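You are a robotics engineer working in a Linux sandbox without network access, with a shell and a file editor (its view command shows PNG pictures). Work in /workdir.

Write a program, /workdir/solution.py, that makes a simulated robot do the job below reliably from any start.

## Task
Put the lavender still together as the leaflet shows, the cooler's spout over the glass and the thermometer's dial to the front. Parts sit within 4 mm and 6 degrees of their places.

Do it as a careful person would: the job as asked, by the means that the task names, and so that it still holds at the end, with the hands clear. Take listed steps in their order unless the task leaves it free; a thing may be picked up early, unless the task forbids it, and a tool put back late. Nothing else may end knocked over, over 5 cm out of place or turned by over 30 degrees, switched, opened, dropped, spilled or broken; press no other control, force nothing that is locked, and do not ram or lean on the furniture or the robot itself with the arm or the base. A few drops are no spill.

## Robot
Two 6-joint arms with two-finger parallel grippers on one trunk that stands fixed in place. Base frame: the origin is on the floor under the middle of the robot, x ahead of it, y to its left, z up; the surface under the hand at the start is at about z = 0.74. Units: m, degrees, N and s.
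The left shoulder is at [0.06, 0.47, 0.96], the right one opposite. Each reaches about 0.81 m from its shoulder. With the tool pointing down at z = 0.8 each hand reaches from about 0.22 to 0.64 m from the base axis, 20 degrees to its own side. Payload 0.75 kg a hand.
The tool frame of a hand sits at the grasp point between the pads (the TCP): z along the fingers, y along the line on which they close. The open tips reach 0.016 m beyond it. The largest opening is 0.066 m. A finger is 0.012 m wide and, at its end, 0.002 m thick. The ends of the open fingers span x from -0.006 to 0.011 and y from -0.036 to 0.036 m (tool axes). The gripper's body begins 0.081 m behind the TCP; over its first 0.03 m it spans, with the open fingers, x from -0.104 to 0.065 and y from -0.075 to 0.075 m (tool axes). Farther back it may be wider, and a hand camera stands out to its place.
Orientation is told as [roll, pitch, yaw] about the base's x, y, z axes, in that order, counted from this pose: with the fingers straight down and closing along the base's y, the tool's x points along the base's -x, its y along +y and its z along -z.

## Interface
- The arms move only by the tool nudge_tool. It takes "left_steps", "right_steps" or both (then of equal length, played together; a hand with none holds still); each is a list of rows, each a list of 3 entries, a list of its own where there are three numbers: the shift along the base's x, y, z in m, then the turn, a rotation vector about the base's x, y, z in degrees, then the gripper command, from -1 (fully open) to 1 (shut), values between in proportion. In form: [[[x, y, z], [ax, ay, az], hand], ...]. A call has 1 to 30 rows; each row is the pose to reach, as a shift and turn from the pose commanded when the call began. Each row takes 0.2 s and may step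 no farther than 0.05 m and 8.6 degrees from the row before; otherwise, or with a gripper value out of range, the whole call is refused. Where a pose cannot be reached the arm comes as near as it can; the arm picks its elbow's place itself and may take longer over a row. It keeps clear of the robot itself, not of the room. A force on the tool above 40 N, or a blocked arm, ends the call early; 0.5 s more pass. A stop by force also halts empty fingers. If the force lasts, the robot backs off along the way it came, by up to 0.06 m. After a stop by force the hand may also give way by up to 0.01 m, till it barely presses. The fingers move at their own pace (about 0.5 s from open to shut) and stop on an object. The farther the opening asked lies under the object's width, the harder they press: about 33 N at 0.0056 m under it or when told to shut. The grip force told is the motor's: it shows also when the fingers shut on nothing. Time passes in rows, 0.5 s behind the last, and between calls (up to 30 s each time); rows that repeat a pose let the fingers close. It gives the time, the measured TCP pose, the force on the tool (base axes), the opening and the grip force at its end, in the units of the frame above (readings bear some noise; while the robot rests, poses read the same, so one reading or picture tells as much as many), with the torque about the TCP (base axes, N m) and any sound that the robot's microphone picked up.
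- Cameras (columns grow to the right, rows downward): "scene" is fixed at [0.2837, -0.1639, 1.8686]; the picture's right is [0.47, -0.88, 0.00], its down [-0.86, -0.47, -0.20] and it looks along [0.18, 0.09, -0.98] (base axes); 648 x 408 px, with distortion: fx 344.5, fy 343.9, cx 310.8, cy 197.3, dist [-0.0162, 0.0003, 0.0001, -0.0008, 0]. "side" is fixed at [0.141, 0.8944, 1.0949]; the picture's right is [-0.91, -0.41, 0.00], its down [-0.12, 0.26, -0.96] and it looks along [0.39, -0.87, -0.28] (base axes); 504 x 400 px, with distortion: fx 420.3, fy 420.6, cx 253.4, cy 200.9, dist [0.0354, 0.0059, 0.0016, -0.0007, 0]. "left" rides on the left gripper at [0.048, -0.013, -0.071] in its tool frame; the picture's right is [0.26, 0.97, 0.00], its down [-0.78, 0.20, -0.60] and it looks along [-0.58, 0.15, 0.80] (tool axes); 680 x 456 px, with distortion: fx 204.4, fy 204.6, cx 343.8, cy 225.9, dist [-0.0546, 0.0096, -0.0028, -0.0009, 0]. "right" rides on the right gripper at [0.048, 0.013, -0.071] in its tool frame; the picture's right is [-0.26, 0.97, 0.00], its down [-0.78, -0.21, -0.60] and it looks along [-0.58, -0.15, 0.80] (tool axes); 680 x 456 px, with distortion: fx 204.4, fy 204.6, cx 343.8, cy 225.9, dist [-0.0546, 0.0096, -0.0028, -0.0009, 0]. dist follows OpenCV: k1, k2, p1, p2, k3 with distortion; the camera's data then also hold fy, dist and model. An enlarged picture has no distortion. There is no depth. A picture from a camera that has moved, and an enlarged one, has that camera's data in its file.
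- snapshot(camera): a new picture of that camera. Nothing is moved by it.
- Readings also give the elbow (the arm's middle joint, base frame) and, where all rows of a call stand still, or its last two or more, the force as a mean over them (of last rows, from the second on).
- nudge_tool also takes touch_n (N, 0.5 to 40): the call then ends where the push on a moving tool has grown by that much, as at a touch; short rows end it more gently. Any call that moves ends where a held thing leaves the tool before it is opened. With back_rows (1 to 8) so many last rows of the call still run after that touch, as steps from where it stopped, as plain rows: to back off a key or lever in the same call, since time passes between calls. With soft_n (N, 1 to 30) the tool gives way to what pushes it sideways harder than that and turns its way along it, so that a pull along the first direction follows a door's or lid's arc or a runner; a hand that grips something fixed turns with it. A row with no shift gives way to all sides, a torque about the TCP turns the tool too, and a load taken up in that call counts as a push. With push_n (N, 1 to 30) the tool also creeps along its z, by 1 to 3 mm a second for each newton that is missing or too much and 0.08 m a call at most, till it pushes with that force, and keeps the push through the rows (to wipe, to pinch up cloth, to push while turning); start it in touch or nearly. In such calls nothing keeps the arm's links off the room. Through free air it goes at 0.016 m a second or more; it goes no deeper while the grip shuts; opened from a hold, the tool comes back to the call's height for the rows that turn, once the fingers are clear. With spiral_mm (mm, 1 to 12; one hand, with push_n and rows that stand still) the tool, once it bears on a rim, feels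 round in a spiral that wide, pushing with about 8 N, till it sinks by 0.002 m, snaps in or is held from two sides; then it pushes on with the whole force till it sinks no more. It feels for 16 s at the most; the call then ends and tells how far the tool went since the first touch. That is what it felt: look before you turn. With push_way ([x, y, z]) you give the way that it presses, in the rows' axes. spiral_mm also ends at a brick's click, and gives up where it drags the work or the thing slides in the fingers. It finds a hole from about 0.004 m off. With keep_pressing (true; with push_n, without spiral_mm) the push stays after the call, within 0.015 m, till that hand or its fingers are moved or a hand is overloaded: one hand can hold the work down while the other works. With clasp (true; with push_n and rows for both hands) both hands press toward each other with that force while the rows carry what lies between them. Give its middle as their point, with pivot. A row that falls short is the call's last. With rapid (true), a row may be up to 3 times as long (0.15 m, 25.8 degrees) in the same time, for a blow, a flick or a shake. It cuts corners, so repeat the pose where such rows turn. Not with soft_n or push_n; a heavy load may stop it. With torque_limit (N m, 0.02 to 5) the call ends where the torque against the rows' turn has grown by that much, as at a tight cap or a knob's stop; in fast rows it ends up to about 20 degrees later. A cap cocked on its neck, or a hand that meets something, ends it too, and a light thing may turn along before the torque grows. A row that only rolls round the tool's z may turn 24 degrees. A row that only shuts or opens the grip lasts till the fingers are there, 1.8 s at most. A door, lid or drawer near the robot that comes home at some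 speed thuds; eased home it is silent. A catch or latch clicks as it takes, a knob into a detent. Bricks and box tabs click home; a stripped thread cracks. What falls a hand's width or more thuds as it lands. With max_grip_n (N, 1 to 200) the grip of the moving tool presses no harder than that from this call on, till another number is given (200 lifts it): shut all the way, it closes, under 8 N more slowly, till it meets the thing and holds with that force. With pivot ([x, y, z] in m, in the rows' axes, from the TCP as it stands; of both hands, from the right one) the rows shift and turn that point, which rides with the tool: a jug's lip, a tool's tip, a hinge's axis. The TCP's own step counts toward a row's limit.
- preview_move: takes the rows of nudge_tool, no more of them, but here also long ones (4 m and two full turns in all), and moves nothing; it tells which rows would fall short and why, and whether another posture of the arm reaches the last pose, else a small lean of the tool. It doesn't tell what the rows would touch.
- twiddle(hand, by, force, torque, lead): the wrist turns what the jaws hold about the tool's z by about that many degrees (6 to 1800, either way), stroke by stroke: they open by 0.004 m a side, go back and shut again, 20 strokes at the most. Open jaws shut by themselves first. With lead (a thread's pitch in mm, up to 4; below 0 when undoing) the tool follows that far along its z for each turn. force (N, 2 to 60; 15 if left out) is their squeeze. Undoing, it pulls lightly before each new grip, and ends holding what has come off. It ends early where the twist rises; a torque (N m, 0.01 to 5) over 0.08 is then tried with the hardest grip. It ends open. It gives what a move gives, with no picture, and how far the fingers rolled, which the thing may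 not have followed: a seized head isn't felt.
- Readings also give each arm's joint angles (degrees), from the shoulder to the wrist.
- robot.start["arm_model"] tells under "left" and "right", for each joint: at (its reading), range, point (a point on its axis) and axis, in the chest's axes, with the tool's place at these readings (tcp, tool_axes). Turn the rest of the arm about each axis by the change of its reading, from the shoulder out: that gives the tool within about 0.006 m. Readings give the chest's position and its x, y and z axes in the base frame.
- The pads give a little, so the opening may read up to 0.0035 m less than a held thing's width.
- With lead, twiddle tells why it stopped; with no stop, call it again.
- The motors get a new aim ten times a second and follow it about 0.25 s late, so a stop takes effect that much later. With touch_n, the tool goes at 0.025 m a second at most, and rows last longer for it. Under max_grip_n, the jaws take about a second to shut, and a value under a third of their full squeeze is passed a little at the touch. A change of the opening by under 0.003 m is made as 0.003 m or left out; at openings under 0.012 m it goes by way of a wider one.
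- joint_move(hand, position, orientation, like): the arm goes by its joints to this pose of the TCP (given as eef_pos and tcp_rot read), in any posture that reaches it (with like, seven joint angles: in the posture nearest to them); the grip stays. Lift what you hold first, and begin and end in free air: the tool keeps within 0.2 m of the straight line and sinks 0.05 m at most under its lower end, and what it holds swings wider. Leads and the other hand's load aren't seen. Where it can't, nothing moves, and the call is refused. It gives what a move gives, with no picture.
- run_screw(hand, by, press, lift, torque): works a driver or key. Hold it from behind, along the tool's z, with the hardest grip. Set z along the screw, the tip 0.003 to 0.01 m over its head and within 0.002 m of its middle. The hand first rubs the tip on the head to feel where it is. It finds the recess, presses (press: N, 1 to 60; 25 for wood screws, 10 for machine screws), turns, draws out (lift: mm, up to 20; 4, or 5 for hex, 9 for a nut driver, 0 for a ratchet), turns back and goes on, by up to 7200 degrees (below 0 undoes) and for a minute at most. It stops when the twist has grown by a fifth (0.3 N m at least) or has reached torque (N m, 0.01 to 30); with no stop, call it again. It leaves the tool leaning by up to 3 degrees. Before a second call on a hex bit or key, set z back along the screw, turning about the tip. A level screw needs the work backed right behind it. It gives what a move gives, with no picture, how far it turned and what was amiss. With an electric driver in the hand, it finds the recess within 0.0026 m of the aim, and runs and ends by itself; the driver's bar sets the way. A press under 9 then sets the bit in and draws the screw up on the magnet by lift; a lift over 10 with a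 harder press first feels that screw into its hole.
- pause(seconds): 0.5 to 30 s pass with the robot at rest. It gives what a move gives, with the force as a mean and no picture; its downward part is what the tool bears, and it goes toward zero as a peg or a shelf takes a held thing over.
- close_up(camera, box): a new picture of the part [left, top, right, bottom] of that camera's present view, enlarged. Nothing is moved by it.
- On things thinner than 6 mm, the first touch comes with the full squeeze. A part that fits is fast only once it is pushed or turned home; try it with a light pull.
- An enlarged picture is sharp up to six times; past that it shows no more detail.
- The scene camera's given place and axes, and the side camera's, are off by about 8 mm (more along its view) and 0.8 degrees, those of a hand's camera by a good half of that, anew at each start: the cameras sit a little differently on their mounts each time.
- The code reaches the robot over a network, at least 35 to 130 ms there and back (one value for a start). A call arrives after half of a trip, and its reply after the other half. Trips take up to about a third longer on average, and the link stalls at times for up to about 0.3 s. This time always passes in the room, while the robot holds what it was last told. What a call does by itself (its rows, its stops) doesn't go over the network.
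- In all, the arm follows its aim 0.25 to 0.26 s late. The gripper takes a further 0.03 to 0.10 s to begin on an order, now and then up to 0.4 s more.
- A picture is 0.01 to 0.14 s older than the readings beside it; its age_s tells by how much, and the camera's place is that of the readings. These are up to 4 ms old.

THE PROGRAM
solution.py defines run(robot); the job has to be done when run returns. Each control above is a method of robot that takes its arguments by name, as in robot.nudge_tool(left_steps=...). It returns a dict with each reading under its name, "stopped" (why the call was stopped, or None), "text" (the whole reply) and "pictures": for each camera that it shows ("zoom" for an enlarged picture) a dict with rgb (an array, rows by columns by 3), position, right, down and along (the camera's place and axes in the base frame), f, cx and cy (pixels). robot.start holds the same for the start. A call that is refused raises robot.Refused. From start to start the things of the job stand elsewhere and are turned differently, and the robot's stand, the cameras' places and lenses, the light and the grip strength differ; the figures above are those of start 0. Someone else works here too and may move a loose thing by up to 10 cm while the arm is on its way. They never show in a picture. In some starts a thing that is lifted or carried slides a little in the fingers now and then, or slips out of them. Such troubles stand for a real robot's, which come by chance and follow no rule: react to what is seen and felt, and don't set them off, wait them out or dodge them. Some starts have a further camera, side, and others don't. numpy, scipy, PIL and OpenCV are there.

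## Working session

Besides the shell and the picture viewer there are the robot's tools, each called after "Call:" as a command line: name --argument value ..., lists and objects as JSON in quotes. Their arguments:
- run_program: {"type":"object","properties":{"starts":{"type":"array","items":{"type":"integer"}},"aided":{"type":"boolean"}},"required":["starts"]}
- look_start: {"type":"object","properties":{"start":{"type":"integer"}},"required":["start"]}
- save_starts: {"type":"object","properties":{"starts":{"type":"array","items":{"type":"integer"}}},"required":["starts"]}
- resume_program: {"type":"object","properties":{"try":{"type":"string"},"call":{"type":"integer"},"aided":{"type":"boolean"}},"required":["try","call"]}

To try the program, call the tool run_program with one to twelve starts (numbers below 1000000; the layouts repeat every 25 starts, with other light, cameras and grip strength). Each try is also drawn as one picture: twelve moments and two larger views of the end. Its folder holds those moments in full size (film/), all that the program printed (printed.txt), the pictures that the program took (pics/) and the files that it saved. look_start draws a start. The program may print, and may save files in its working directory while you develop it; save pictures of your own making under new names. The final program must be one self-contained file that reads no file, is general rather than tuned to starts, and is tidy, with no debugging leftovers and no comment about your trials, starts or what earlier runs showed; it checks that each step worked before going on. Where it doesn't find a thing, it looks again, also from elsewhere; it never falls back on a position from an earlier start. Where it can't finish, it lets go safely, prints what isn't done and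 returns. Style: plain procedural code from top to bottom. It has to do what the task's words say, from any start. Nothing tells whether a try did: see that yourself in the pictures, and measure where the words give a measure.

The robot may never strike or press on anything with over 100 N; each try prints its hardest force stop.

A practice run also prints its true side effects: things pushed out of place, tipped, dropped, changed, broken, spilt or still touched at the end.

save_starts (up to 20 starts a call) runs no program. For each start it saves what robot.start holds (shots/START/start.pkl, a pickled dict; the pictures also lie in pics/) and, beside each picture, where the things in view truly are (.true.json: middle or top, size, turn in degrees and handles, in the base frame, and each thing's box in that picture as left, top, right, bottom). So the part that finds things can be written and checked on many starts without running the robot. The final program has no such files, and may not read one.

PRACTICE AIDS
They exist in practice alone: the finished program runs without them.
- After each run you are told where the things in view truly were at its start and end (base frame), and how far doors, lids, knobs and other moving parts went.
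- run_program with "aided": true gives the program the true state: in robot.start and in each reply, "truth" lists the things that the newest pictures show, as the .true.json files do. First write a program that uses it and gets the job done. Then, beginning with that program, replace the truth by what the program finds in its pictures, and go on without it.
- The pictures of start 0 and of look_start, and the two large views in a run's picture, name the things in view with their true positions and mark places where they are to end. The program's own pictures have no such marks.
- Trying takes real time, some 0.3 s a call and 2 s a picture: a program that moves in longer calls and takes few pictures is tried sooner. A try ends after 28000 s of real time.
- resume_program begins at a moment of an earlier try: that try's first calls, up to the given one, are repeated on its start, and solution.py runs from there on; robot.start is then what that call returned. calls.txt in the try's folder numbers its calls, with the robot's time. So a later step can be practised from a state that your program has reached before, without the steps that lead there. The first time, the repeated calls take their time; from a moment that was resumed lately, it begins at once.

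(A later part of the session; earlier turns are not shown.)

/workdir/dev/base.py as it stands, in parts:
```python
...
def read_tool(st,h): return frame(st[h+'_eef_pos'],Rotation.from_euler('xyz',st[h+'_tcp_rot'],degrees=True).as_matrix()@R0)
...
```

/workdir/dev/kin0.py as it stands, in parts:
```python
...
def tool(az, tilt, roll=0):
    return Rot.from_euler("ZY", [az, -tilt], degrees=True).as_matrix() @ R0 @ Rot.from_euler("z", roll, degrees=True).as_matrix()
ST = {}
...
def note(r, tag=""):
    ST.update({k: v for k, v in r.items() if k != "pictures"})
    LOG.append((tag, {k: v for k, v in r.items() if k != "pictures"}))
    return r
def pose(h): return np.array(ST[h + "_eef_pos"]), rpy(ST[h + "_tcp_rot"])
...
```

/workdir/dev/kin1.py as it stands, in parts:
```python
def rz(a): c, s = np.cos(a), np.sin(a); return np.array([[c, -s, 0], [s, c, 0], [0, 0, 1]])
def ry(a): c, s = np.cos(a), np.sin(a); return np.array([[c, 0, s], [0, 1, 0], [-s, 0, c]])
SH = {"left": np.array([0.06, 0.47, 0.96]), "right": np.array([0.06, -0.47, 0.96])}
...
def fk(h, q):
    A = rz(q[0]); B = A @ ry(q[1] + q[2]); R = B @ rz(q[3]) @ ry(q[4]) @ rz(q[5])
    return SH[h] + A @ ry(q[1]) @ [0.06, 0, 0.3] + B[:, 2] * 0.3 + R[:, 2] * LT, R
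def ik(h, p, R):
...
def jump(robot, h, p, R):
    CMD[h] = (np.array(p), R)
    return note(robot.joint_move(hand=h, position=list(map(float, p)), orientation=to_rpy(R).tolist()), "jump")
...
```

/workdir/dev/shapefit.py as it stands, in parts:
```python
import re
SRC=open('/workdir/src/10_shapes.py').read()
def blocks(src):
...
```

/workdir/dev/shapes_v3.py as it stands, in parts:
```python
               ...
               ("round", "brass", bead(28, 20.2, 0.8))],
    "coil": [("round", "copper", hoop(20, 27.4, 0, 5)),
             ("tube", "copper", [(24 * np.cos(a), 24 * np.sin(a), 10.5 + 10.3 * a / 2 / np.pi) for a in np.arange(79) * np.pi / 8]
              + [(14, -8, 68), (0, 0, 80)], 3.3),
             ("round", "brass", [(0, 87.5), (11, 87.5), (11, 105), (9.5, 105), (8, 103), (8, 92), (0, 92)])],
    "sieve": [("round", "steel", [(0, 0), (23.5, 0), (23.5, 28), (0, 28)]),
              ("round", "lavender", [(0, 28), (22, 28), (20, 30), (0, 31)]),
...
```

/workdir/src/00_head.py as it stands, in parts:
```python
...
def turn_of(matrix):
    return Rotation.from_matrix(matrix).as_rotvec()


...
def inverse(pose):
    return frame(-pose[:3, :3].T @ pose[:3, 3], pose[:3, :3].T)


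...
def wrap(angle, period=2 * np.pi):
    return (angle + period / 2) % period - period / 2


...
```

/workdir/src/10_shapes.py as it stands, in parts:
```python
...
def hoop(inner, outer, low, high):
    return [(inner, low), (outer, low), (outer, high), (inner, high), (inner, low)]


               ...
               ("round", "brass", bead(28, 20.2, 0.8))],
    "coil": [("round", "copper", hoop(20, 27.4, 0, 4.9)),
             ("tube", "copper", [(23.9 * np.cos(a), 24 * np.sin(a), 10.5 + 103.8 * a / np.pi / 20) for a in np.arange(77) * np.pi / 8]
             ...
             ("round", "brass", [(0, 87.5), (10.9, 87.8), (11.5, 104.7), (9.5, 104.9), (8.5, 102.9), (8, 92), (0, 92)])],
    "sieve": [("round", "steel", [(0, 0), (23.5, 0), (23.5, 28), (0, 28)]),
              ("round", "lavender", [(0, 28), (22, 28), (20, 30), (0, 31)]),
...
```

View /workdir/v/a.png

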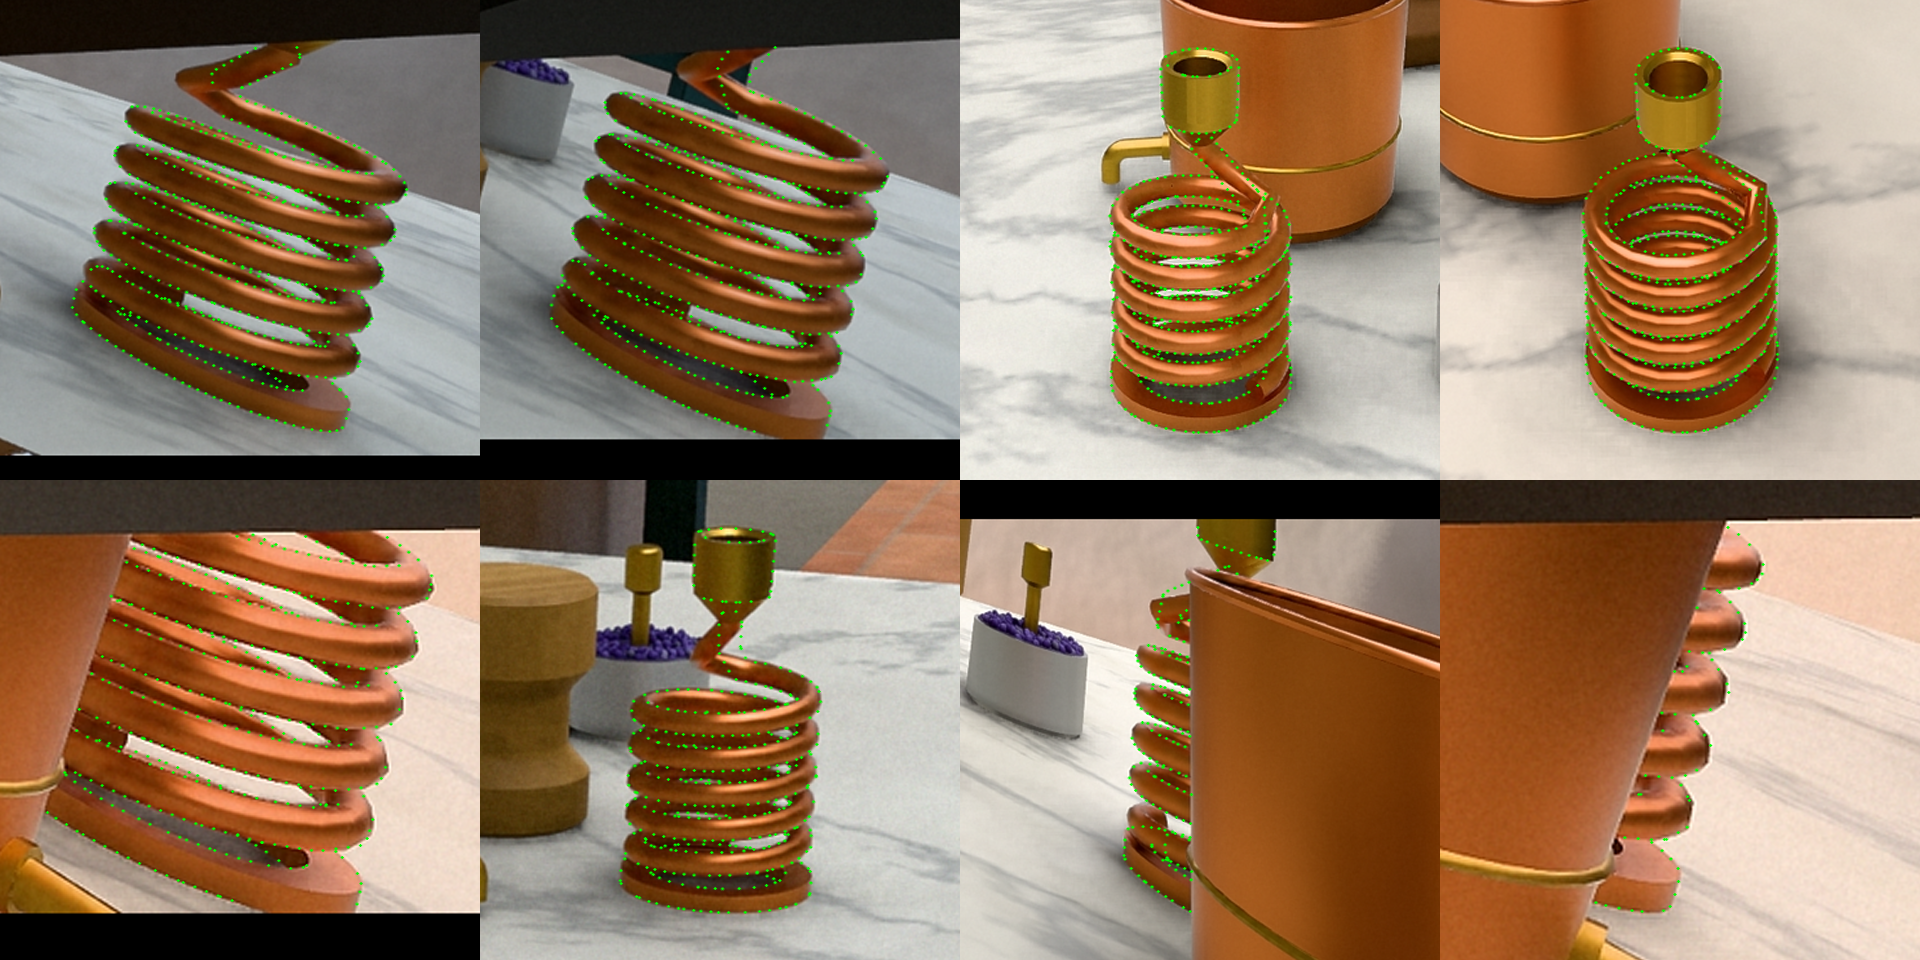

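```bash
cd /workdir && python - <<'E'
s=open('src/10_shapes.py').read()
a=s.index('    "coil": [');b=s.index('    "sieve": [')
s=s[:a]+'''    "coil": [("round", "copper", hoop(20, 27.4, 0, 5)),
             ("tube", "copper", [(24 * np.cos(a), 24 * np.sin(a), 10.5 + 1.65 * a) for a in np.arange(78) * np.pi / 8]
              + [(7.5, -19, 67), (0, 0, 80)], 3.3),
             ("round", "brass", [(0, 79), (4, 79), (11, 87.6), (11.1, 105), (9.5, 105), (8.2, 103), (8, 92), (0, 92)])],
'''+s[b:]
open('src/10_shapes.py','w').write(s)
E
cp src/10_shapes.py dev/shapes_v3.py
cat > dev/kinerr.py <<'E'
exec(open('dev/base.py').read());exec(open('dev/kin0.py').read());exec(open('dev/kin1.py').read())
mounts=pickle.load(open('dev/mounts.pkl','rb'))
def axes(h,q):
    A=rz(q[0]);B=A@ry(q[1]+q[2]);C=B@rz(q[3]);R=C@ry(q[4])@rz(q[5])
    e=SH[h]+A@ry(q[1])@[.06,0,.3];w=e+B[:,2]*.3
    return np.array([[0,0,1],A[:,1],A[:,1],B[:,2],C[:,1],R[:,2]]),np.array([SH[h],SH[h],e,w,w,w])
def jac(h,q):
    a,o=axes(h,q);p,R=fk(h,q);return np.r_[np.cross(a,p-o).T,a.T]
D={}
for s in (0,10,4):
    truth,OUT=pickle.load(open(f'runs/008_start{s}/data.pkl','rb'));T,cams,Q=pickle.load(open(f'dev/loc{s}.pkl','rb'))
    for h in ('left','right'):
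        rows=[]
        for i,r in enumerate(OUT):
            if r['cam']!=h or r['tag']=='fingers' or Q[i]<.3: continue
            rd=read_tool(r['st'],h);tr=cams[i]@inverse(mounts[s,h]);q=ik(h,rd[:3,3],rd[:3,:3]);qt=ik(h,tr[:3,3],tr[:3,:3]);qc=ik(h,*r['cmd'][h])
            rows.append(dict(rd=rd,tr=tr,q=q,qt=qt,qc=qc,tag=r['tag'],e=np.r_[tr[:3,3]-rd[:3,3],turn_of(tr[:3,:3]@rd[:3,:3].T)],st=r['st']))
        D[s,h]=rows
pickle.dump(D,open('dev/kinerr.pkl','wb'))
if __name__=='__main__':
  for k in [(0,'left'),(0,'right'),(4,'left')]:
    print(k)
    for r in D[k]: print(r['tag'][:4],np.round(r['q']/DEG).astype(int),' dq',wrap(r['qt']-r['q'])/DEG,' q-qc',wrap(r['q']-r['qc'])/DEG,' mm',np.round(r['e'][:3]*1000,1))
E
python dev/kinerr.py
```

```text
(0, 'left')
rand [-40  46  43   5  71 -14]  dq [-0.05  0.15 -0.78  0.13  0.95 -2.17]  q-qc [-0.05  0.49  0.63 -0.09  0.09  0.22]  mm [-0.6  0.4  2.2]
rand [-36  13 111 -71  39  98]  dq [-0.01 -0.02 -0.62  0.62  1.42 -2.54]  q-qc [-0.23  1.76 -0.11  0.28 -0.1  -0.04]  mm [-2.7 -2.   3.6]
rand [-26  38  35   0  98   0]  dq [-0.06  0.63 -1.59  0.29  1.45 -2.33]  q-qc [-0.08  0.78  0.36  0.02 -0.01 -0.13]  mm [-0.8  0.8  1.9]
rand [-35 -12 118  -5  69  37]  dq [ 0.26  0.32 -0.73  0.05  0.98 -1.67]  q-qc [ 0.21  0.97  0.32  0.03  0.26 -0.04]  mm [1.1 1.  1.9]
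rand [-48  38  68  45  45 -67]  dq [-0.08 -0.11 -0.42  0.17  0.61 -2.15]  q-qc [ 0.26  0.76  0.11 -0.88  0.01  0.95]  mm [0.4 0.2 3.7]
rand [  2  11 105 -35  40  59]  dq [-0.19  0.09 -0.46  0.46  0.92 -2.11]  q-qc [-0.33  1.66  0.29  0.39 -0.34 -0.26]  mm [-0.8 -2.1  0.7]
rand [-67   3  96  33  56 -56]  dq [ 0.03 -0.03 -0.83 -0.04  0.84 -1.91]  q-qc [ 0.26 -0.23  1.71 -0.03 -0.72 -0.13]  mm [1.  0.3 4.8]
rand [-43  45  51 -45  44  57]  dq [ 0.1  -0.01 -0.29 -0.5   1.05 -1.62]  q-qc [-0.18  0.78 -0.12  1.38  0.23 -1.36]  mm [-2.3  0.1  1.6]
rand [-27  29  78  -1  36   3]  dq [-0.04  0.12 -0.6  -0.19  0.95 -1.68]  q-qc [-0.23  1.61  0.98  0.27 -0.24 -0.06]  mm [-0.5 -0.8  1. ]
rand [-26   8  93  23  55 -46]  dq [ 0.24  0.21 -0.87 -0.25  0.9  -1.29]  q-qc [-0.23  1.56  0.11 -0.49 -0.17  0.14]  mm [1.3 1.6 2.6]
rand [-23  21  80   2  54  -3]  dq [-0.02  0.29 -0.94  0.07  1.2  -1.91]  q-qc [-0.4   0.13  0.99  0.43 -0.22 -0.66]  mm [0.2 0.  1.7]
rand [-20 -38 139   4  50  -9]  dq [ 0.16  0.22 -0.74  0.02  1.04 -1.7 ]  q-qc [ 0.13  0.48  0.07 -0.41  0.02  0.47]  mm [0.2 0.9 2.3]
rand [-52  24  82   1  21  -1]  dq [-0.04 -0.16 -0.28 -0.54  0.62 -1.53]  q-qc [-0.27  0.21  1.73  0.64 -0.62 -0.85]  mm [-1.2 -0.3  2.2]
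rand [-35   4 103  15  22 -18]  dq [ 0.06 -0.1  -0.07 -0.61  0.26 -1.2 ]  q-qc [-0.11  1.47  0.13  0.01  0.3  -0.01]  mm [-0.5  0.3  0.5]
rand [-72  11 115  70  37 -99]  dq [-0.01 -0.33 -0.49  0.11  0.38 -2.05]  q-qc [ 0.09  0.2   0.83 -0.19 -0.24  0.27]  mm [ 1.5 -1.6  6. ]
rand [-51  13  81  -2  80  23]  dq [ 0.13  0.27 -1.07 -0.03  1.26 -1.94]  q-qc [-0.03 -0.01  0.95  0.27 -0.32 -0.12]  mm [0.7 0.5 3.4]
rand [-40   3 102  -7  39  11]  dq [ 0.04 -0.03 -0.46 -0.27  0.93 -1.64]  q-qc [ 0.27  1.42 -0.15 -0.43  0.5   0.65]  mm [-0.9  0.   1.7]
rand [ -43  -25  155   83   51 -120]  dq [-0.39  0.18 -0.44  0.62  0.83 -2.73]  q-qc [-0.51  0.31  0.22 -0.64  0.05  0.2 ]  mm [ 2.  -1.5  4.2]
rand [-54  27  65   3  78 -17]  dq [ 0.02  0.15 -1.02  0.09  1.12 -2.1 ]  q-qc [-0.06 -0.34  2.32  0.24 -1.15 -0.37]  mm [0.4 0.4 3.9]
rand [-57   7 101   6  50 -14]  dq [ 0.03 -0.01 -0.71 -0.14  0.94 -1.83]  q-qc [ 0.07  1.72  0.08 -0.14  0.29 -0.2 ]  mm [ 0.2 -0.2  3.3]
rand [-39  -2 107   5  50 -10]  dq [ 0.21  0.25 -1.02 -0.23  1.25 -1.53]  q-qc [-0.55  1.25  0.23  0.2   0.2  -0.71]  mm [1.3 0.4 2.9]
rand [-45  29  64 -17  72  48]  dq [ 0.13  0.1  -0.69 -0.11  1.05 -2.02]  q-qc [ 0.08  0.05  1.18  0.32 -0.4   0.02]  mm [-0.2  1.1  2.5]
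rand [-6 16 83 -6 49 11]  dq [-1.06 -0.64  1.05  2.17 -0.55 -4.18]  q-qc [ 0.12  0.4   0.51 -0.04  0.56  0.16]  mm [-3.7 -3.9 -0.8]
low [ -43   34  102 -114   19  128]  dq [-0.1  -0.01 -0.59  1.63  1.4  -3.52]  q-qc [ 0.12  0.22  0.26  0.27 -0.29 -0.16]  mm [-2.6 -5.9  5. ]
low [-33  48  73 -71  36  94]  dq [-0.14  0.2  -0.75  0.46  1.42 -2.4 ]  q-qc [ 0.06  0.5  -0.02  0.77  0.02 -0.63]  mm [-3.4 -3.8  2.3]
fron [-54  41  66  26  47 -47]  dq [-0.08 -0.06 -0.62 -0.11  0.74 -1.86]  q-qc [ 0.01  0.06  1.42 -0.21 -0.36  0.09]  mm [ 0.1 -0.7  3.7]
(0, 'right')
rand [ 31 -17 126 -24  26  31]  dq [ 0.28 -0.31 -0.46  0.4   0.64 -2.36]  q-qc [ 0.37 -0.56  0.55 -0.32  0.44  0.5 ]  mm [-0.9  1.5  3.9]
rand [ 47  36  58  25  29 -29]  dq [ 0.25 -0.34 -0.3  -0.94  0.39 -1.07]  q-qc [-0.25  0.25  1.3   0.08 -0.06 -0.43]  mm [-2.1  0.8  4.8]
rand [ 40  36  65  12  56 -28]  dq [ 0.18 -0.47  0.47  0.07 -0.48 -2.07]  q-qc [ 0.25  0.35  0.43 -0.12 -0.46  0.41]  mm [-1.4  1.3  2.5]
rand [24 23 62  1 90 -7]  dq [ 0.16 -0.   -0.42 -0.03  0.22 -1.94]  q-qc [-0.03  2.24 -0.34  0.12  0.48 -0.08]  mm [-0.1  1.3  2.3]
rand [44 37 45  2 77 -4]  dq [ 0.14 -0.53  0.58  0.01 -0.46 -1.95]  q-qc [ 0.28 -0.01  1.64 -0.06 -0.34  0.17]  mm [-1.5  0.7  2.3]
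rand [  1  19  79  17  67 -49]  dq [ 0.07 -0.29  0.12 -0.06 -0.1  -2.12]  q-qc [-0.14  0.39  0.9  -0.31  0.   -0.08]  mm [-0.4  0.4  1.8]
rand [ 32   5 120 -89  40 114]  dq [-0.28 -1.28  1.24 -0.95 -1.12 -1.35]  q-qc [-0.08  0.28  0.12  0.56  0.02 -0.33]  mm [-3.6 -1.3  2.4]
rand [ 52  50  45 -34  35  41]  dq [ 0.44 -1.15  2.16 -2.25 -1.24 -0.11]  q-qc [0.26 0.42 0.58 0.04 0.52 0.23]  mm [-4.3  0.8  2.6]
rand [15 12 90  0 79 14]  dq [ 0.14 -0.02 -0.46 -0.03  0.3  -2.  ]  q-qc [ 0.22  1.19  0.56 -0.12 -0.06  0.4 ]  mm [0.8 1.1 2.4]
rand [ 37  27  73  40  40 -52]  dq [ 0.05 -0.46  0.4   0.33 -0.19 -2.52]  q-qc [ 0.24  0.04  1.66 -0.48 -0.25  0.18]  mm [-1.4 -0.2  2.7]
rand [ 29  -7 103  -8  68  27]  dq [ 0.34 -0.24 -0.28 -0.07  0.23 -1.81]  q-qc [ 0.32  1.16  0.12  0.02 -0.41  0.21]  mm [-0.9  1.8  3.1]
rand [ 32  29  76  49  25 -57]  dq [ 0.27 -1.21  1.45  0.34 -0.84 -2.5 ]  q-qc [-0.01  0.23  0.71 -0.5   0.4   0.17]  mm [-4.4 -1.2  4. ]
rand [ 15  18  74   6  75 -21]  dq [ 0.13 -0.21 -0.14 -0.07  0.07 -1.99]  q-qc [-0.11  1.25  1.43 -0.06 -0.07 -0.21]  mm [-0.2  0.8  2.6]
rand [ 45   1 117  70  36 -92]  dq [ 0.31 -0.66 -0.05 -0.68 -0.1  -1.19]  q-qc [ 0.03  0.22  0.16  0.02  0.   -0.19]  mm [-2.1  0.3  4.4]
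rand [16 17 90 -2 52  7]  dq [ 0.03 -0.31  0.07  0.18 -0.09 -2.23]  q-qc [-0.12  0.26  1.16  0.35 -0.45 -0.4 ]  mm [-0.2  0.7  2.3]
rand [65 22 66 -5 70 12]  dq [ 0.3   0.01 -0.72 -0.06  0.41 -1.8 ]  q-qc [0.16 0.38 0.81 0.03 0.02 0.07]  mm [-2.1  1.9  4.1]
rand [ 36  21  90 -13  46  28]  dq [ 0.28 -0.21 -0.06 -0.14  0.   -1.77]  q-qc [-0.12  0.3   0.33  0.33 -0.25 -0.37]  mm [-0.8  2.2  2.4]
rand [ 31  -8 104  20  62 -43]  dq [ 0.25 -0.23 -0.32 -0.18  0.21 -1.75]  q-qc [ 0.3   1.57  0.48 -0.24 -0.62  0.02]  mm [-0.9  1.   3.2]
rand [ 16  13  79  15  69 -39]  dq [ 0.15 -0.3  -0.01 -0.1   0.02 -1.99]  q-qc [ 0.05 -0.28  1.78  0.1  -0.54 -0.26]  mm [-0.8  0.7  2.6]
rand [ 14  12  78  11  74 -30]  dq [ 0.11 -0.21 -0.12 -0.1   0.01 -1.96]  q-qc [-0.18  1.48  0.86  0.19  0.24 -0.49]  mm [-0.2  0.5  2.5]
rand [  30    4  126   75   38 -107]  dq [ 0.23 -0.51  0.06 -0.3  -0.15 -1.67]  q-qc [-0.06 -0.33  0.39 -0.7   0.08  0.58]  mm [-1.1  0.6  2.8]
rand [  1  12 102  67  23 -77]  dq [-0.81 -0.47  1.47  6.16  0.68 -9.06]  q-qc [ 0.05  0.54  0.92  0.63  0.24 -0.67]  mm [-3.  -2.9  0.5]
rand [ 35  14 101 -21  51  56]  dq [ 0.14 -0.11 -0.39  0.26  0.22 -2.23]  q-qc [ 0.16  0.25  1.54 -0.27 -0.65  0.53]  mm [0.3 2.2 2.7]
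rand [48 28 57 -1 83  3]  dq [ 0.21 -0.05 -0.36 -0.01  0.11 -1.94]  q-qc [-0.02  0.38  0.98 -0.09 -0.12  0.26]  mm [-1.   1.8  2.6]
low [  43   34  102  114   19 -128]  dq [ 0.31 -0.29  0.    0.12 -0.29 -2.08]  q-qc [ 0.15  0.66 -0.26  0.17 -0.27 -0.02]  mm [-1.3  1.8  2.5]
low [ 33  48  73  71  36 -95]  dq [ 0.23 -0.4   0.46  0.41 -0.41 -2.5 ]  q-qc [-0.1   0.34  0.07 -0.72  0.27  0.24]  mm [-1.4  1.2  2. ]
fron [ 54  42  66 -26  47  48]  dq [ 0.17 -0.13 -0.31  0.24  0.17 -2.13]  q-qc [ 0.04  0.33  1.4  -0.07 -0.44  0.47]  mm [-1.2  2.3  3. ]
(4, 'left')
rand [-51   1 101  13  59 -34]  dq [-2.08 -0.14  0.01  4.22 -0.71 -2.21]  q-qc [ 0.03  0.42  0.72 -0.46  0.35  0.29]  mm [-0.1 -5.8  4.9]
rand [-38  54  32 -38  62  54]  dq [-1.34 -1.42  2.76  2.92 -2.25 -0.21]  q-qc [-0.   -0.25  1.81  0.3  -0.19 -0.08]  mm [-5.3 -4.2 -4.4]
rand [-9 12 92  0 44  0]  dq [-1.73 -0.99  0.92  4.34 -1.01 -2.21]  q-qc [-0.06  1.9   0.81 -0.09 -0.35  0.34]  mm [-2.3 -4.9  4.7]
rand [-12  11 102  -1  56   5]  dq [-1.73 -0.8   0.87  3.82 -1.4  -1.84]  q-qc [-0.02  0.84  0.34  0.41 -0.38 -0.57]  mm [ 0.  -2.4  2.5]
rand [-44  23  80  -7  50  15]  dq [-1.79 -0.36  0.49  4.05 -1.32 -1.91]  q-qc [-0.11 -0.    1.73  0.14 -0.67 -0.42]  mm [-3.6 -5.4  1.4]
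rand [ -49   20  104   72   42 -103]  dq [-1.93 -0.02  0.05  3.76 -0.01 -1.7 ]  q-qc [-0.13  0.42 -0.04  0.23 -0.   -0.52]  mm [ -5.6 -16.2   6.8]
rand [ -39   11  116  143    5 -148]  dq [-1.69 -0.27  0.72  4.78  0.29 -2.53]  q-qc [ -13.3    -2.69   10.56 -134.71  -40.05  105.84]  mm [-12.2 -10.7  -1.2]
rand [ -39   11  116  136    4 -140]  dq [-1.75 -0.3   0.69  5.85  0.25 -3.6 ]  q-qc [ -19.1   -14.68   36.65  155.58  -45.96 -179.95]  mm [-12.3 -11.3  -0.8]
rand [-56  -1 120  12  21 -12]  dq [-2.2  -0.14  0.39  6.6  -1.18 -4.68]  q-qc [-21.3  -14.63  27.91  20.75 -42.07 -48.97]  mm [-7.3 -8.1  2.8]
rand [-79  18  95  52  48 -81]  dq [-1.84  0.24 -0.23  4.05 -0.3  -1.88]  q-qc [-25.37  -0.37  10.48  47.71  -9.64 -68.58]  mm [ -9.1 -11.    7.1]
rand [-69  29  79  39  56 -67]  dq [-1.8   0.21 -0.27  4.05 -0.4  -1.83]  q-qc [-22.65  -6.95  19.13  36.61 -18.77 -54.1 ]  mm [ -5.9 -10.7   7.1]
rand [ -52  -12  147  122   24 -139]  dq [-2.42 -0.17  0.22  2.14  0.3  -0.37]  q-qc [-35.87  -9.61  25.36 150.22  -9.75 173.68]  mm [-11.2 -12.7   2.1]
rand [-36   5  90  34  87 -84]  dq [-1.93 -0.11 -0.07  3.72 -0.21 -1.68]  q-qc [-28.65 -15.63  27.48  30.72  -5.85 -44.6 ]  mm [ 2.7 -5.1  8.7]
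rand [-40  -7 130 -55  10  61]  dq [-2.18 -0.51  0.65  3.48 -1.96 -1.5 ]  q-qc [-19.53 -18.3   33.15 -33.74 -46.56   5.18]  mm [-8.  -6.   0.7]
rand [ -42   18  106 -144   11  144]  dq [-1.65 -0.16  0.27  0.37 -0.76  1.71]  q-qc [ -17.07  -13.69   36.82 -113.96  -39.16   91.54]  mm [-12.3  -9.4  -2.5]
rand [ -45   18  108 -173   10  169]  dq [-1.74 -0.28  0.64 -1.09 -0.1   3.25]  q-qc [   7.58    5.21   10.46  165.25  -27.01 -155.95]  mm [-14.3  -9.3  -2.2]
rand [-18  45  38 -35  81  50]  dq [-1.35 -1.12  2.15  3.25 -1.98 -0.65]  q-qc [  9.98   5.     0.1  -30.54 -14.01  16.62]  mm [-2.2 -3.7 -5.7]
rand [-13  23 108 -99  32 113]  dq [-1.48 -0.58  1.07  1.55 -0.94  0.88]  q-qc [  8.04  11.15   1.34 -85.67   1.19  91.49]  mm [-11.   -9.   -4.9]
rand [ -7  37  54 -45  68  59]  dq [-1.14 -1.27  2.04  3.08 -1.6  -0.38]  q-qc [  7.98   7.    -0.36 -33.73 -11.77  24.13]  mm [-4.3 -2.8 -5.3]
rand [-13  21  75   3  54 -26]  dq [-0.78  0.77 -2.3   2.28  1.39  0.26]  q-qc [ -2.17 -11.42  25.14   2.3  -43.81   1.77]  mm [ 4.4 -2.1  6.5]
rand [-11  15  92 -60  20  62]  dq [ 0.43 -1.5   2.06 -1.49  0.11  4.74]  q-qc [  5.16   4.34  10.49 -60.79 -30.74  63.37]  mm [-7.4  4.7  0.3]
rand [ -2  16  80 -34  53  41]  dq [-1.48 -1.34  1.13  3.88 -1.2  -1.45]  q-qc [  6.22  -1.52  12.86 -30.46 -28.11  25.93]  mm [-5.1 -3.3  0.8]
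low [ -34   53   86 -122   55  145]  dq [-1.46 -0.21  0.66  2.74 -0.64 -0.22]  q-qc [  8.88  19.21 -16.29  -8.3   35.49  16.24]  mm [-19.1  -9.2  -7.9]
low [-27  70  36 -91  61 104]  dq [-1.34 -1.03  2.17  2.64 -0.96  0.44]  q-qc [  6.26  22.61 -36.76 -19.12  25.47   8.64]  mm [-12.6  -9.5 -10.6]
fron [ -44   39   77 -133    3  128]  dq [-1.58 -0.14  0.24 -7.86 -0.89 10.18]  q-qc [   9.64   -2.33   12.69 -158.74  -43.76  175.41]  mm [-12.2 -10.1  -1.4]
```

```bash
cd /workdir && cat > dev/kinfit.py <<'E'
exec(open('dev/kinerr.py').read().split("if __name__")[0])
def grav(h,q):
    a,o=axes(h,q);p,R=fk(h,q);e=o[2];w=o[3]
    pts=[((SH[h]+e)/2,.8,2),((e+w)/2,.7,3),(w+R[:,2]*.07,.9,6)]
    t=np.zeros(6)
    for c,m,n in pts: t[:n]+=(np.cross(c-o[:n],[0,0,-9.81*m])*a[:n]).sum(1)
    return t
def cols(h,r,what):
    J=jac(h,r['q']);R=r['rd'][:3,:3];C=[];S=[]
    if 't' in what: C.append(np.kron(np.eye(2),R));S+=[.006]*3+[.05]*3
    if 'j' in what: C.append(J[:,:5]);S+=[.02]*5
    if 'g' in what: C.append((J*grav(h,r['q']))[:,1:5]);S+=[.003,.003,.01,.01]
    if 'b' in what: C.append(J*np.tanh((wrap(r['qc']-r['q'])/DEG+[0,1,.5,0,0,0])/.2)*(abs(wrap(r['qc']-r['q'])).max()<.1));S+=[.003]*6
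    if 'w' in what: C.append(np.r_[np.c_[np.eye(3),np.cross(np.eye(3),r['rd'][:3,3]-SH[h]).T],np.c_[np.zeros((3,3)),np.eye(3)]]);S+=[.003]*3+[.005]*3
    return np.hstack(C),np.array(S)
W=1/np.array([.0005]*3+[.1*DEG]*3)
for what in ['t','j','tj','tg','tw','tjg','tjb','tjgw']:
    print('==',what)
    for (s,h),rows in D.items():
        A=np.array([cols(h,r,what)[0] for r in rows]);S=cols(h,rows[0],what)[1];e=np.array([r['e'] for r in rows]);w=np.ones(len(rows))
        for it in range(8):
            B=(A*W[:,None]*w[:,None,None]).reshape(-1,len(S));y=(e*W*w[:,None]).ravel()
            x=np.linalg.solve(B.T@B+np.diag(1/S**2),B.T@y);res=e-A@x;n=np.linalg.norm(res*W,axis=1);w=1/np.sqrt(1+(n/(1.5*np.median(n)))**4)
        md=np.median(abs(res),0)*1.48/np.array([MM]*3+[DEG]*3)
        k=6*('t' in what);print(s,h[0],md,'|',(x[:3]*1000 if k else ''),x[3*(k>0):]/DEG)
E
python dev/kinfit.py; grep -n -i -m8 "stop\|short" runs/008_start4/calls.txt; sed -n 1,12p runs/008_start4/calls.txt | cut -c1-250
```

```text
== t
0 l [1.11 1.61 1.65 0.22 0.28 0.33] | [-1.    0.09 -2.11] [ 0.03  0.29 -1.98]
0 r [0.75 1.08 0.39 0.22 0.14 0.04] | [-1.39  1.54 -2.32] [ 0.01 -0.23 -2.16]
10 l [2.71 2.28 2.22 1.14 1.32 1.18] | [-0.05  0.77  0.78] [-0.55  1.5  -2.14]
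10 r [3.06 3.17 3.29 1.02 1.62 1.38] | [0.04 3.55 0.3 ] [ 0.81  0.42 -3.63]
4 l [5.8  5.85 5.23 1.69 1.72 1.71] | [  0.75 -10.01  -1.73] [-0.09 -0.27  2.39]
4 r [2.31 3.28 1.58 0.86 1.26 0.98] | [-0.85  2.43 -4.91] [-0.6  -2.    0.95]
== j
0 l [2.47 2.33 1.7  0.85 0.69 1.14] |  [ 0.39  0.09 -0.7  -1.01  0.99]
0 r [0.81 2.17 1.18 0.66 0.91 1.23] |  [ 0.66 -0.34 -0.   -1.15 -0.15]
10 l [2.71 4.97 3.53 1.05 1.15 2.07] |  [ 0.62  0.79 -1.08 -0.21  2.24]
10 r [1.76 2.04 1.22 0.42 0.8  0.8 ] |  [ 1.25  0.12 -0.42 -3.3   0.32]
4 l [3.06 2.52 1.5  0.49 0.51 0.73] |  [-1.28 -0.3   0.21  2.83 -0.87]
4 r [2.21 1.76 2.88 0.26 0.33 0.21] |  [-0.12 -1.4   1.7   1.29 -2.63]
== tj
0 l [0.67 0.46 0.98 0.16 0.11 0.08] | [-0.58 -0.05 -0.73] [ 0.35 -0.04 -2.41 -0.17  0.11 -0.57  0.51  0.9 ]
0 r [0.62 0.74 0.76 0.06 0.08 0.05] | [ 0.29  0.85 -0.79] [-0.    0.07 -2.03  0.1  -0.11 -0.18 -0.03 -0.05]
10 l [0.47 1.21 1.51 0.09 0.14 0.07] | [-1.68 -0.62 -1.06] [ 0.16  0.17 -3.23 -0.17  0.83 -1.07  1.65  2.01]
10 r [0.78 0.57 0.59 0.06 0.06 0.07] | [-1.14  1.14 -1.69] [ 0.2  -0.11 -1.76  0.8   0.34 -0.3  -2.38  0.34]
4 l [0.94 0.98 0.69 0.06 0.12 0.06] | [ 1.5  -2.08 -1.58] [-0.21 -0.28 -1.08 -1.33 -0.05 -0.08  3.47 -0.82]
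4 r [0.91 1.51 1.36 0.13 0.12 0.06] | [ 1.88  0.9  -3.33] [ 0.23 -0.35 -0.02 -0.16 -0.73  1.03  1.35 -2.38]
== tg
0 l [0.79 1.02 1.32 0.24 0.2  0.35] | [ 0.21  0.01 -1.05] [ 0.05  0.43 -2.02 -0.   -0.06 -1.56  0.75]
0 r [0.74 0.68 0.73 0.06 0.06 0.06] | [ 0.24  1.64 -0.99] [-0.02  0.04 -2.13 -0.01 -0.07  0.15 -0.09]
10 l [2.21 3.06 2.47 0.53 0.92 0.89] | [-5.89  1.14 -0.89] [-0.79  0.43 -2.14 -0.02  0.18  0.01  3.41]
10 r [1.57 4.36 3.36 0.71 1.57 1.28] | [-6.51  2.85 -0.98] [ 0.79 -0.58 -3.48 -0.03  0.26  3.97  0.3 ]
4 l [3.9  5.99 3.58 1.32 1.51 1.62] | [ -3.43 -10.4   -4.36] [-0.17 -0.7   2.25  0.1  -0.05  4.12  0.06]
4 r [2.41 2.42 1.16 0.52 0.97 0.52] | [ 3.42  2.5  -4.37] [-0.76 -0.87  0.89 -0.   -0.04  1.83 -5.62]
== tw
0 l [1.23 0.88 1.3  0.23 0.23 0.35] | [-0.13 -0.27  0.07] [-0.08  0.08 -2.06  0.04  0.08  0.26  0.09  0.23 -0.12]
0 r [0.5  0.84 0.9  0.17 0.14 0.06] | [-0.65  0.71 -0.89] [ 0.07 -0.01 -2.1  -0.01  0.01 -0.01  0.17 -0.15  0.07]
10 l [2.62 1.77 3.24 0.59 0.88 1.  ] | [ 0.2  -0.97  4.16] [-0.18  0.75 -2.54  0.03  0.22  0.65  1.28  0.24 -0.03]
10 r [4.06 3.03 4.26 0.3  0.76 0.84] | [-0.57 -0.3  -3.04] [ 0.41  0.06 -1.99  0.32 -0.3  -0.04 -1.46 -0.86  1.11]
4 l [4.66 7.27 6.53 1.44 1.09 1.2 ] | [-5.29 -1.37 -4.71] [ 0.18 -0.61  0.56 -0.06  0.07 -0.19  1.59 -0.7  -1.03]
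4 r [2.17 1.58 3.98 0.8  0.97 0.92] | [ -0.86  -0.22 -10.57] [-0.12 -0.88  0.78  0.05  0.21 -0.92  1.07 -0.84 -0.  ]
== tjg
0 l [0.71 0.52 1.03 0.15 0.12 0.08] | [-0.66 -0.02 -0.97] [ 0.35 -0.07 -2.41 -0.17  0.25 -0.68  0.51  0.92 -0.02  0.03  0.19 -0.1 ]
0 r [0.61 0.78 0.56 0.07 0.09 0.06] | [ 0.06  0.8  -0.69] [ 0.02  0.05 -2.04  0.1  -0.27 -0.06 -0.   -0.04  0.02 -0.02  0.24 -0.09]
10 l [0.49 1.22 0.89 0.09 0.19 0.06] | [-1.37 -0.82 -1.8 ] [ 0.14  0.14 -3.18 -0.15  1.38 -1.04  1.63  2.04 -0.06 -0.05 -0.08 -0.  ]
10 r [0.89 0.59 0.46 0.06 0.1  0.06] | [-1.    1.17 -1.79] [ 0.19 -0.1  -1.75  0.8   0.45 -0.56 -2.4   0.33 -0.01  0.06 -0.14  0.05]
4 l [0.94 0.91 0.61 0.07 0.15 0.07] | [ 1.04 -2.14 -1.38] [-0.21 -0.35 -1.04 -1.32 -0.21  0.13  3.43 -0.83  0.02 -0.04  0.27  0.06]
4 r [0.89 1.53 0.84 0.13 0.15 0.06] | [ 1.36  0.74 -2.76] [ 0.22 -0.37  0.01 -0.15 -1.22  1.43  1.35 -2.39  0.05 -0.07  0.35  0.14]
== tjb
0 l [0.66 0.41 0.94 0.12 0.09 0.1 ] | [-0.52  0.03 -0.71] [ 0.34 -0.04 -2.39 -0.17  0.13 -0.62  0.48  0.92  0.03 -0.01  0.07 -0.01  0.06  0.01]
0 r [0.56 0.61 0.77 0.06 0.07 0.05] | [ 0.29  0.84 -0.82] [-0.    0.07 -2.03  0.1  -0.1  -0.18 -0.03 -0.05 -0.02 -0.01 -0.01  0.01 -0.   -0.01]
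10 l [0.56 1.16 1.36 0.09 0.15 0.08] | [-1.65 -0.61 -1.22] [ 0.16  0.16 -3.23 -0.18  0.88 -1.09  1.65  2.   -0.04 -0.05  0.02 -0.    0.01 -0.03]
10 r [0.72 0.54 0.55 0.07 0.07 0.07] | [-1.04  1.03 -1.68] [ 0.21 -0.1  -1.76  0.81  0.35 -0.32 -2.36  0.34  0.02 -0.01  0.02  0.03  0.03  0.01]
4 l [0.86 1.02 0.63 0.06 0.13 0.07] | [ 1.56 -2.06 -1.57] [-0.21 -0.28 -1.09 -1.33 -0.06 -0.09  3.48 -0.83 -0.05  0.04  0.03  0.02  0.01 -0.02]
4 r [0.86 1.5  1.25 0.14 0.09 0.07] | [ 1.88  1.   -3.33] [ 0.22 -0.34 -0.01 -0.17 -0.73  1.04  1.33 -2.39  0.   -0.   -0.02  0.04 -0.02  0.04]
== tjgw
0 l [0.36 0.28 0.36 0.06 0.07 0.06] | [-0.67 -0.21 -1.64] [ 0.15 -0.07 -2.35 -0.17 -0.29 -0.52  0.69  0.94 -0.01 -0.   -0.   -0.12  0.02 -0.03 -0.05 -0.02  0.57 -0.01]
0 r [0.39 0.29 0.41 0.04 0.08 0.05] | [-0.44  0.71 -0.7 ] [ 0.03  0.06 -2.12  0.02  0.07 -0.43 -0.09 -0.09  0.   -0.01  0.17  0.13 -0.13 -0.01  0.04  0.08  0.15  0.  ]
10 l [0.31 0.25 0.41 0.06 0.09 0.04] | [-0.65 -0.55 -2.13] [ 0.03  0.04 -3.39 -0.38 -0.01 -0.04  1.58  2.04  0.   -0.07  0.07  0.01  0.31 -0.1  -0.06  0.14  0.07 -0.02]
10 r [0.45 0.37 0.32 0.04 0.06 0.06] | [-0.59  0.59 -2.38] [ 0.11 -0.14 -1.77  0.7  -0.    0.06 -2.33  0.36  0.   -0.02 -0.12 -0.01  0.06  0.12 -0.04 -0.13 -0.02  0.04]
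4 l [0.37 0.72 0.31 0.08 0.12 0.05] | [-0.12 -0.65 -1.81] [ 0.02 -0.35 -1.01 -1.05 -0.05  0.02  3.42 -0.82  0.01 -0.03  0.2   0.01 -0.17 -0.13 -0.04  0.11 -0.1  -0.07]
4 r [0.39 0.26 0.3  0.08 0.07 0.06] | [-0.43  0.76 -1.78] [ 0.11 -0.18 -0.19 -0.35  0.06  0.47  1.35 -2.44  0.   -0.07  0.07  0.13 -0.38 -0.1   0.03  0.11 -0.16 -0.02]
1 1.5 s joint_move
2 3.1 s joint_move
3 4.2 s pause
4 4.2 s snapshot
5 4.4 s close_up
6 4.5 s close_up
7 4.6 s close_up
8 4.7 s close_up
9 5.8 s pause
10 5.9 s snapshot
11 6.0 s close_up
12 6.1 s close_up
```

```bash
cd /workdir
cat > dev/ident.py <<'E'
QC = {}
def both(robot, seqs, **kw):
    args = {}
    for h, qs in seqs.items():
        p0, Ra = fk(h, QC[h])
        args[h + "_steps"] = [[(fk(h, q)[0] - p0).tolist(), Rot.from_matrix(fk(h, q)[1] @ Ra.T).as_rotvec(degrees=True).tolist(), -1] for q in qs]
        QC[h] = qs[-1]
    return note(robot.nudge_tool(**args, **kw))
def run(robot):
    note(robot.start)
    rng = np.random.default_rng(1)
    REC = []
    print({k: v for k, v in robot.start["arm_model"]["right"].items()})
    for k, (d, z, tilt, off) in enumerate([(.6, .92, 30, 0), (.6, 1.05, 45, 20), (.72, 1.0, 65, -20), (.45, .92, 20, 0), (.33, .92, 10, 0), (.55, .92, 40, 40), (.7, .92, 60, 0)]):
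        for h, s in (("left", -1), ("right", 1)):
            a = np.radians(20 * s)
            p = np.array([0.06 + d * np.cos(a), -s * 0.47 + d * np.sin(a), z]); R = tool(s * (20 + off), tilt)
            jump(robot, h, p, R); QC[h] = ik(h, p, R)
            REC.append(("jump", k, h, QC[h], None, ik(h, *pose(h)), dict(ST)))
        base = dict(QC)
        sg = np.ones(6)
        for i in range(12):
            sg = -sg if i % 2 else rng.choice([-1, 1], 6)
            amp = np.radians([.5, 1.2, 1.2, .9, .9, .9]) * (1 if i < 8 else 2)
            before = {h: ik(h, *pose(h)) for h in QC}
            n = 2 if i < 4 else 6
            both(robot, {h: [QC[h] + (base[h] + sg * amp - QC[h]) * min(1, (j + 1) / n) for j in range(n + 1)] for h in QC})
            for h in QC: REC.append(("move", k, h, QC[h], before[h], ik(h, *pose(h)), dict(ST)))
            if i == 11:
                for t in (1, 3):
                    note(robot.pause(seconds=t))
                    for h in QC: REC.append(("pause", k, h, QC[h], None, ik(h, *pose(h)), dict(ST)))
    pickle.dump(REC, open("ident.pkl", "wb"))
E
cat dev/kin0.py dev/kin1.py dev/ident.py > solution.py
```

```text
(no output)
```

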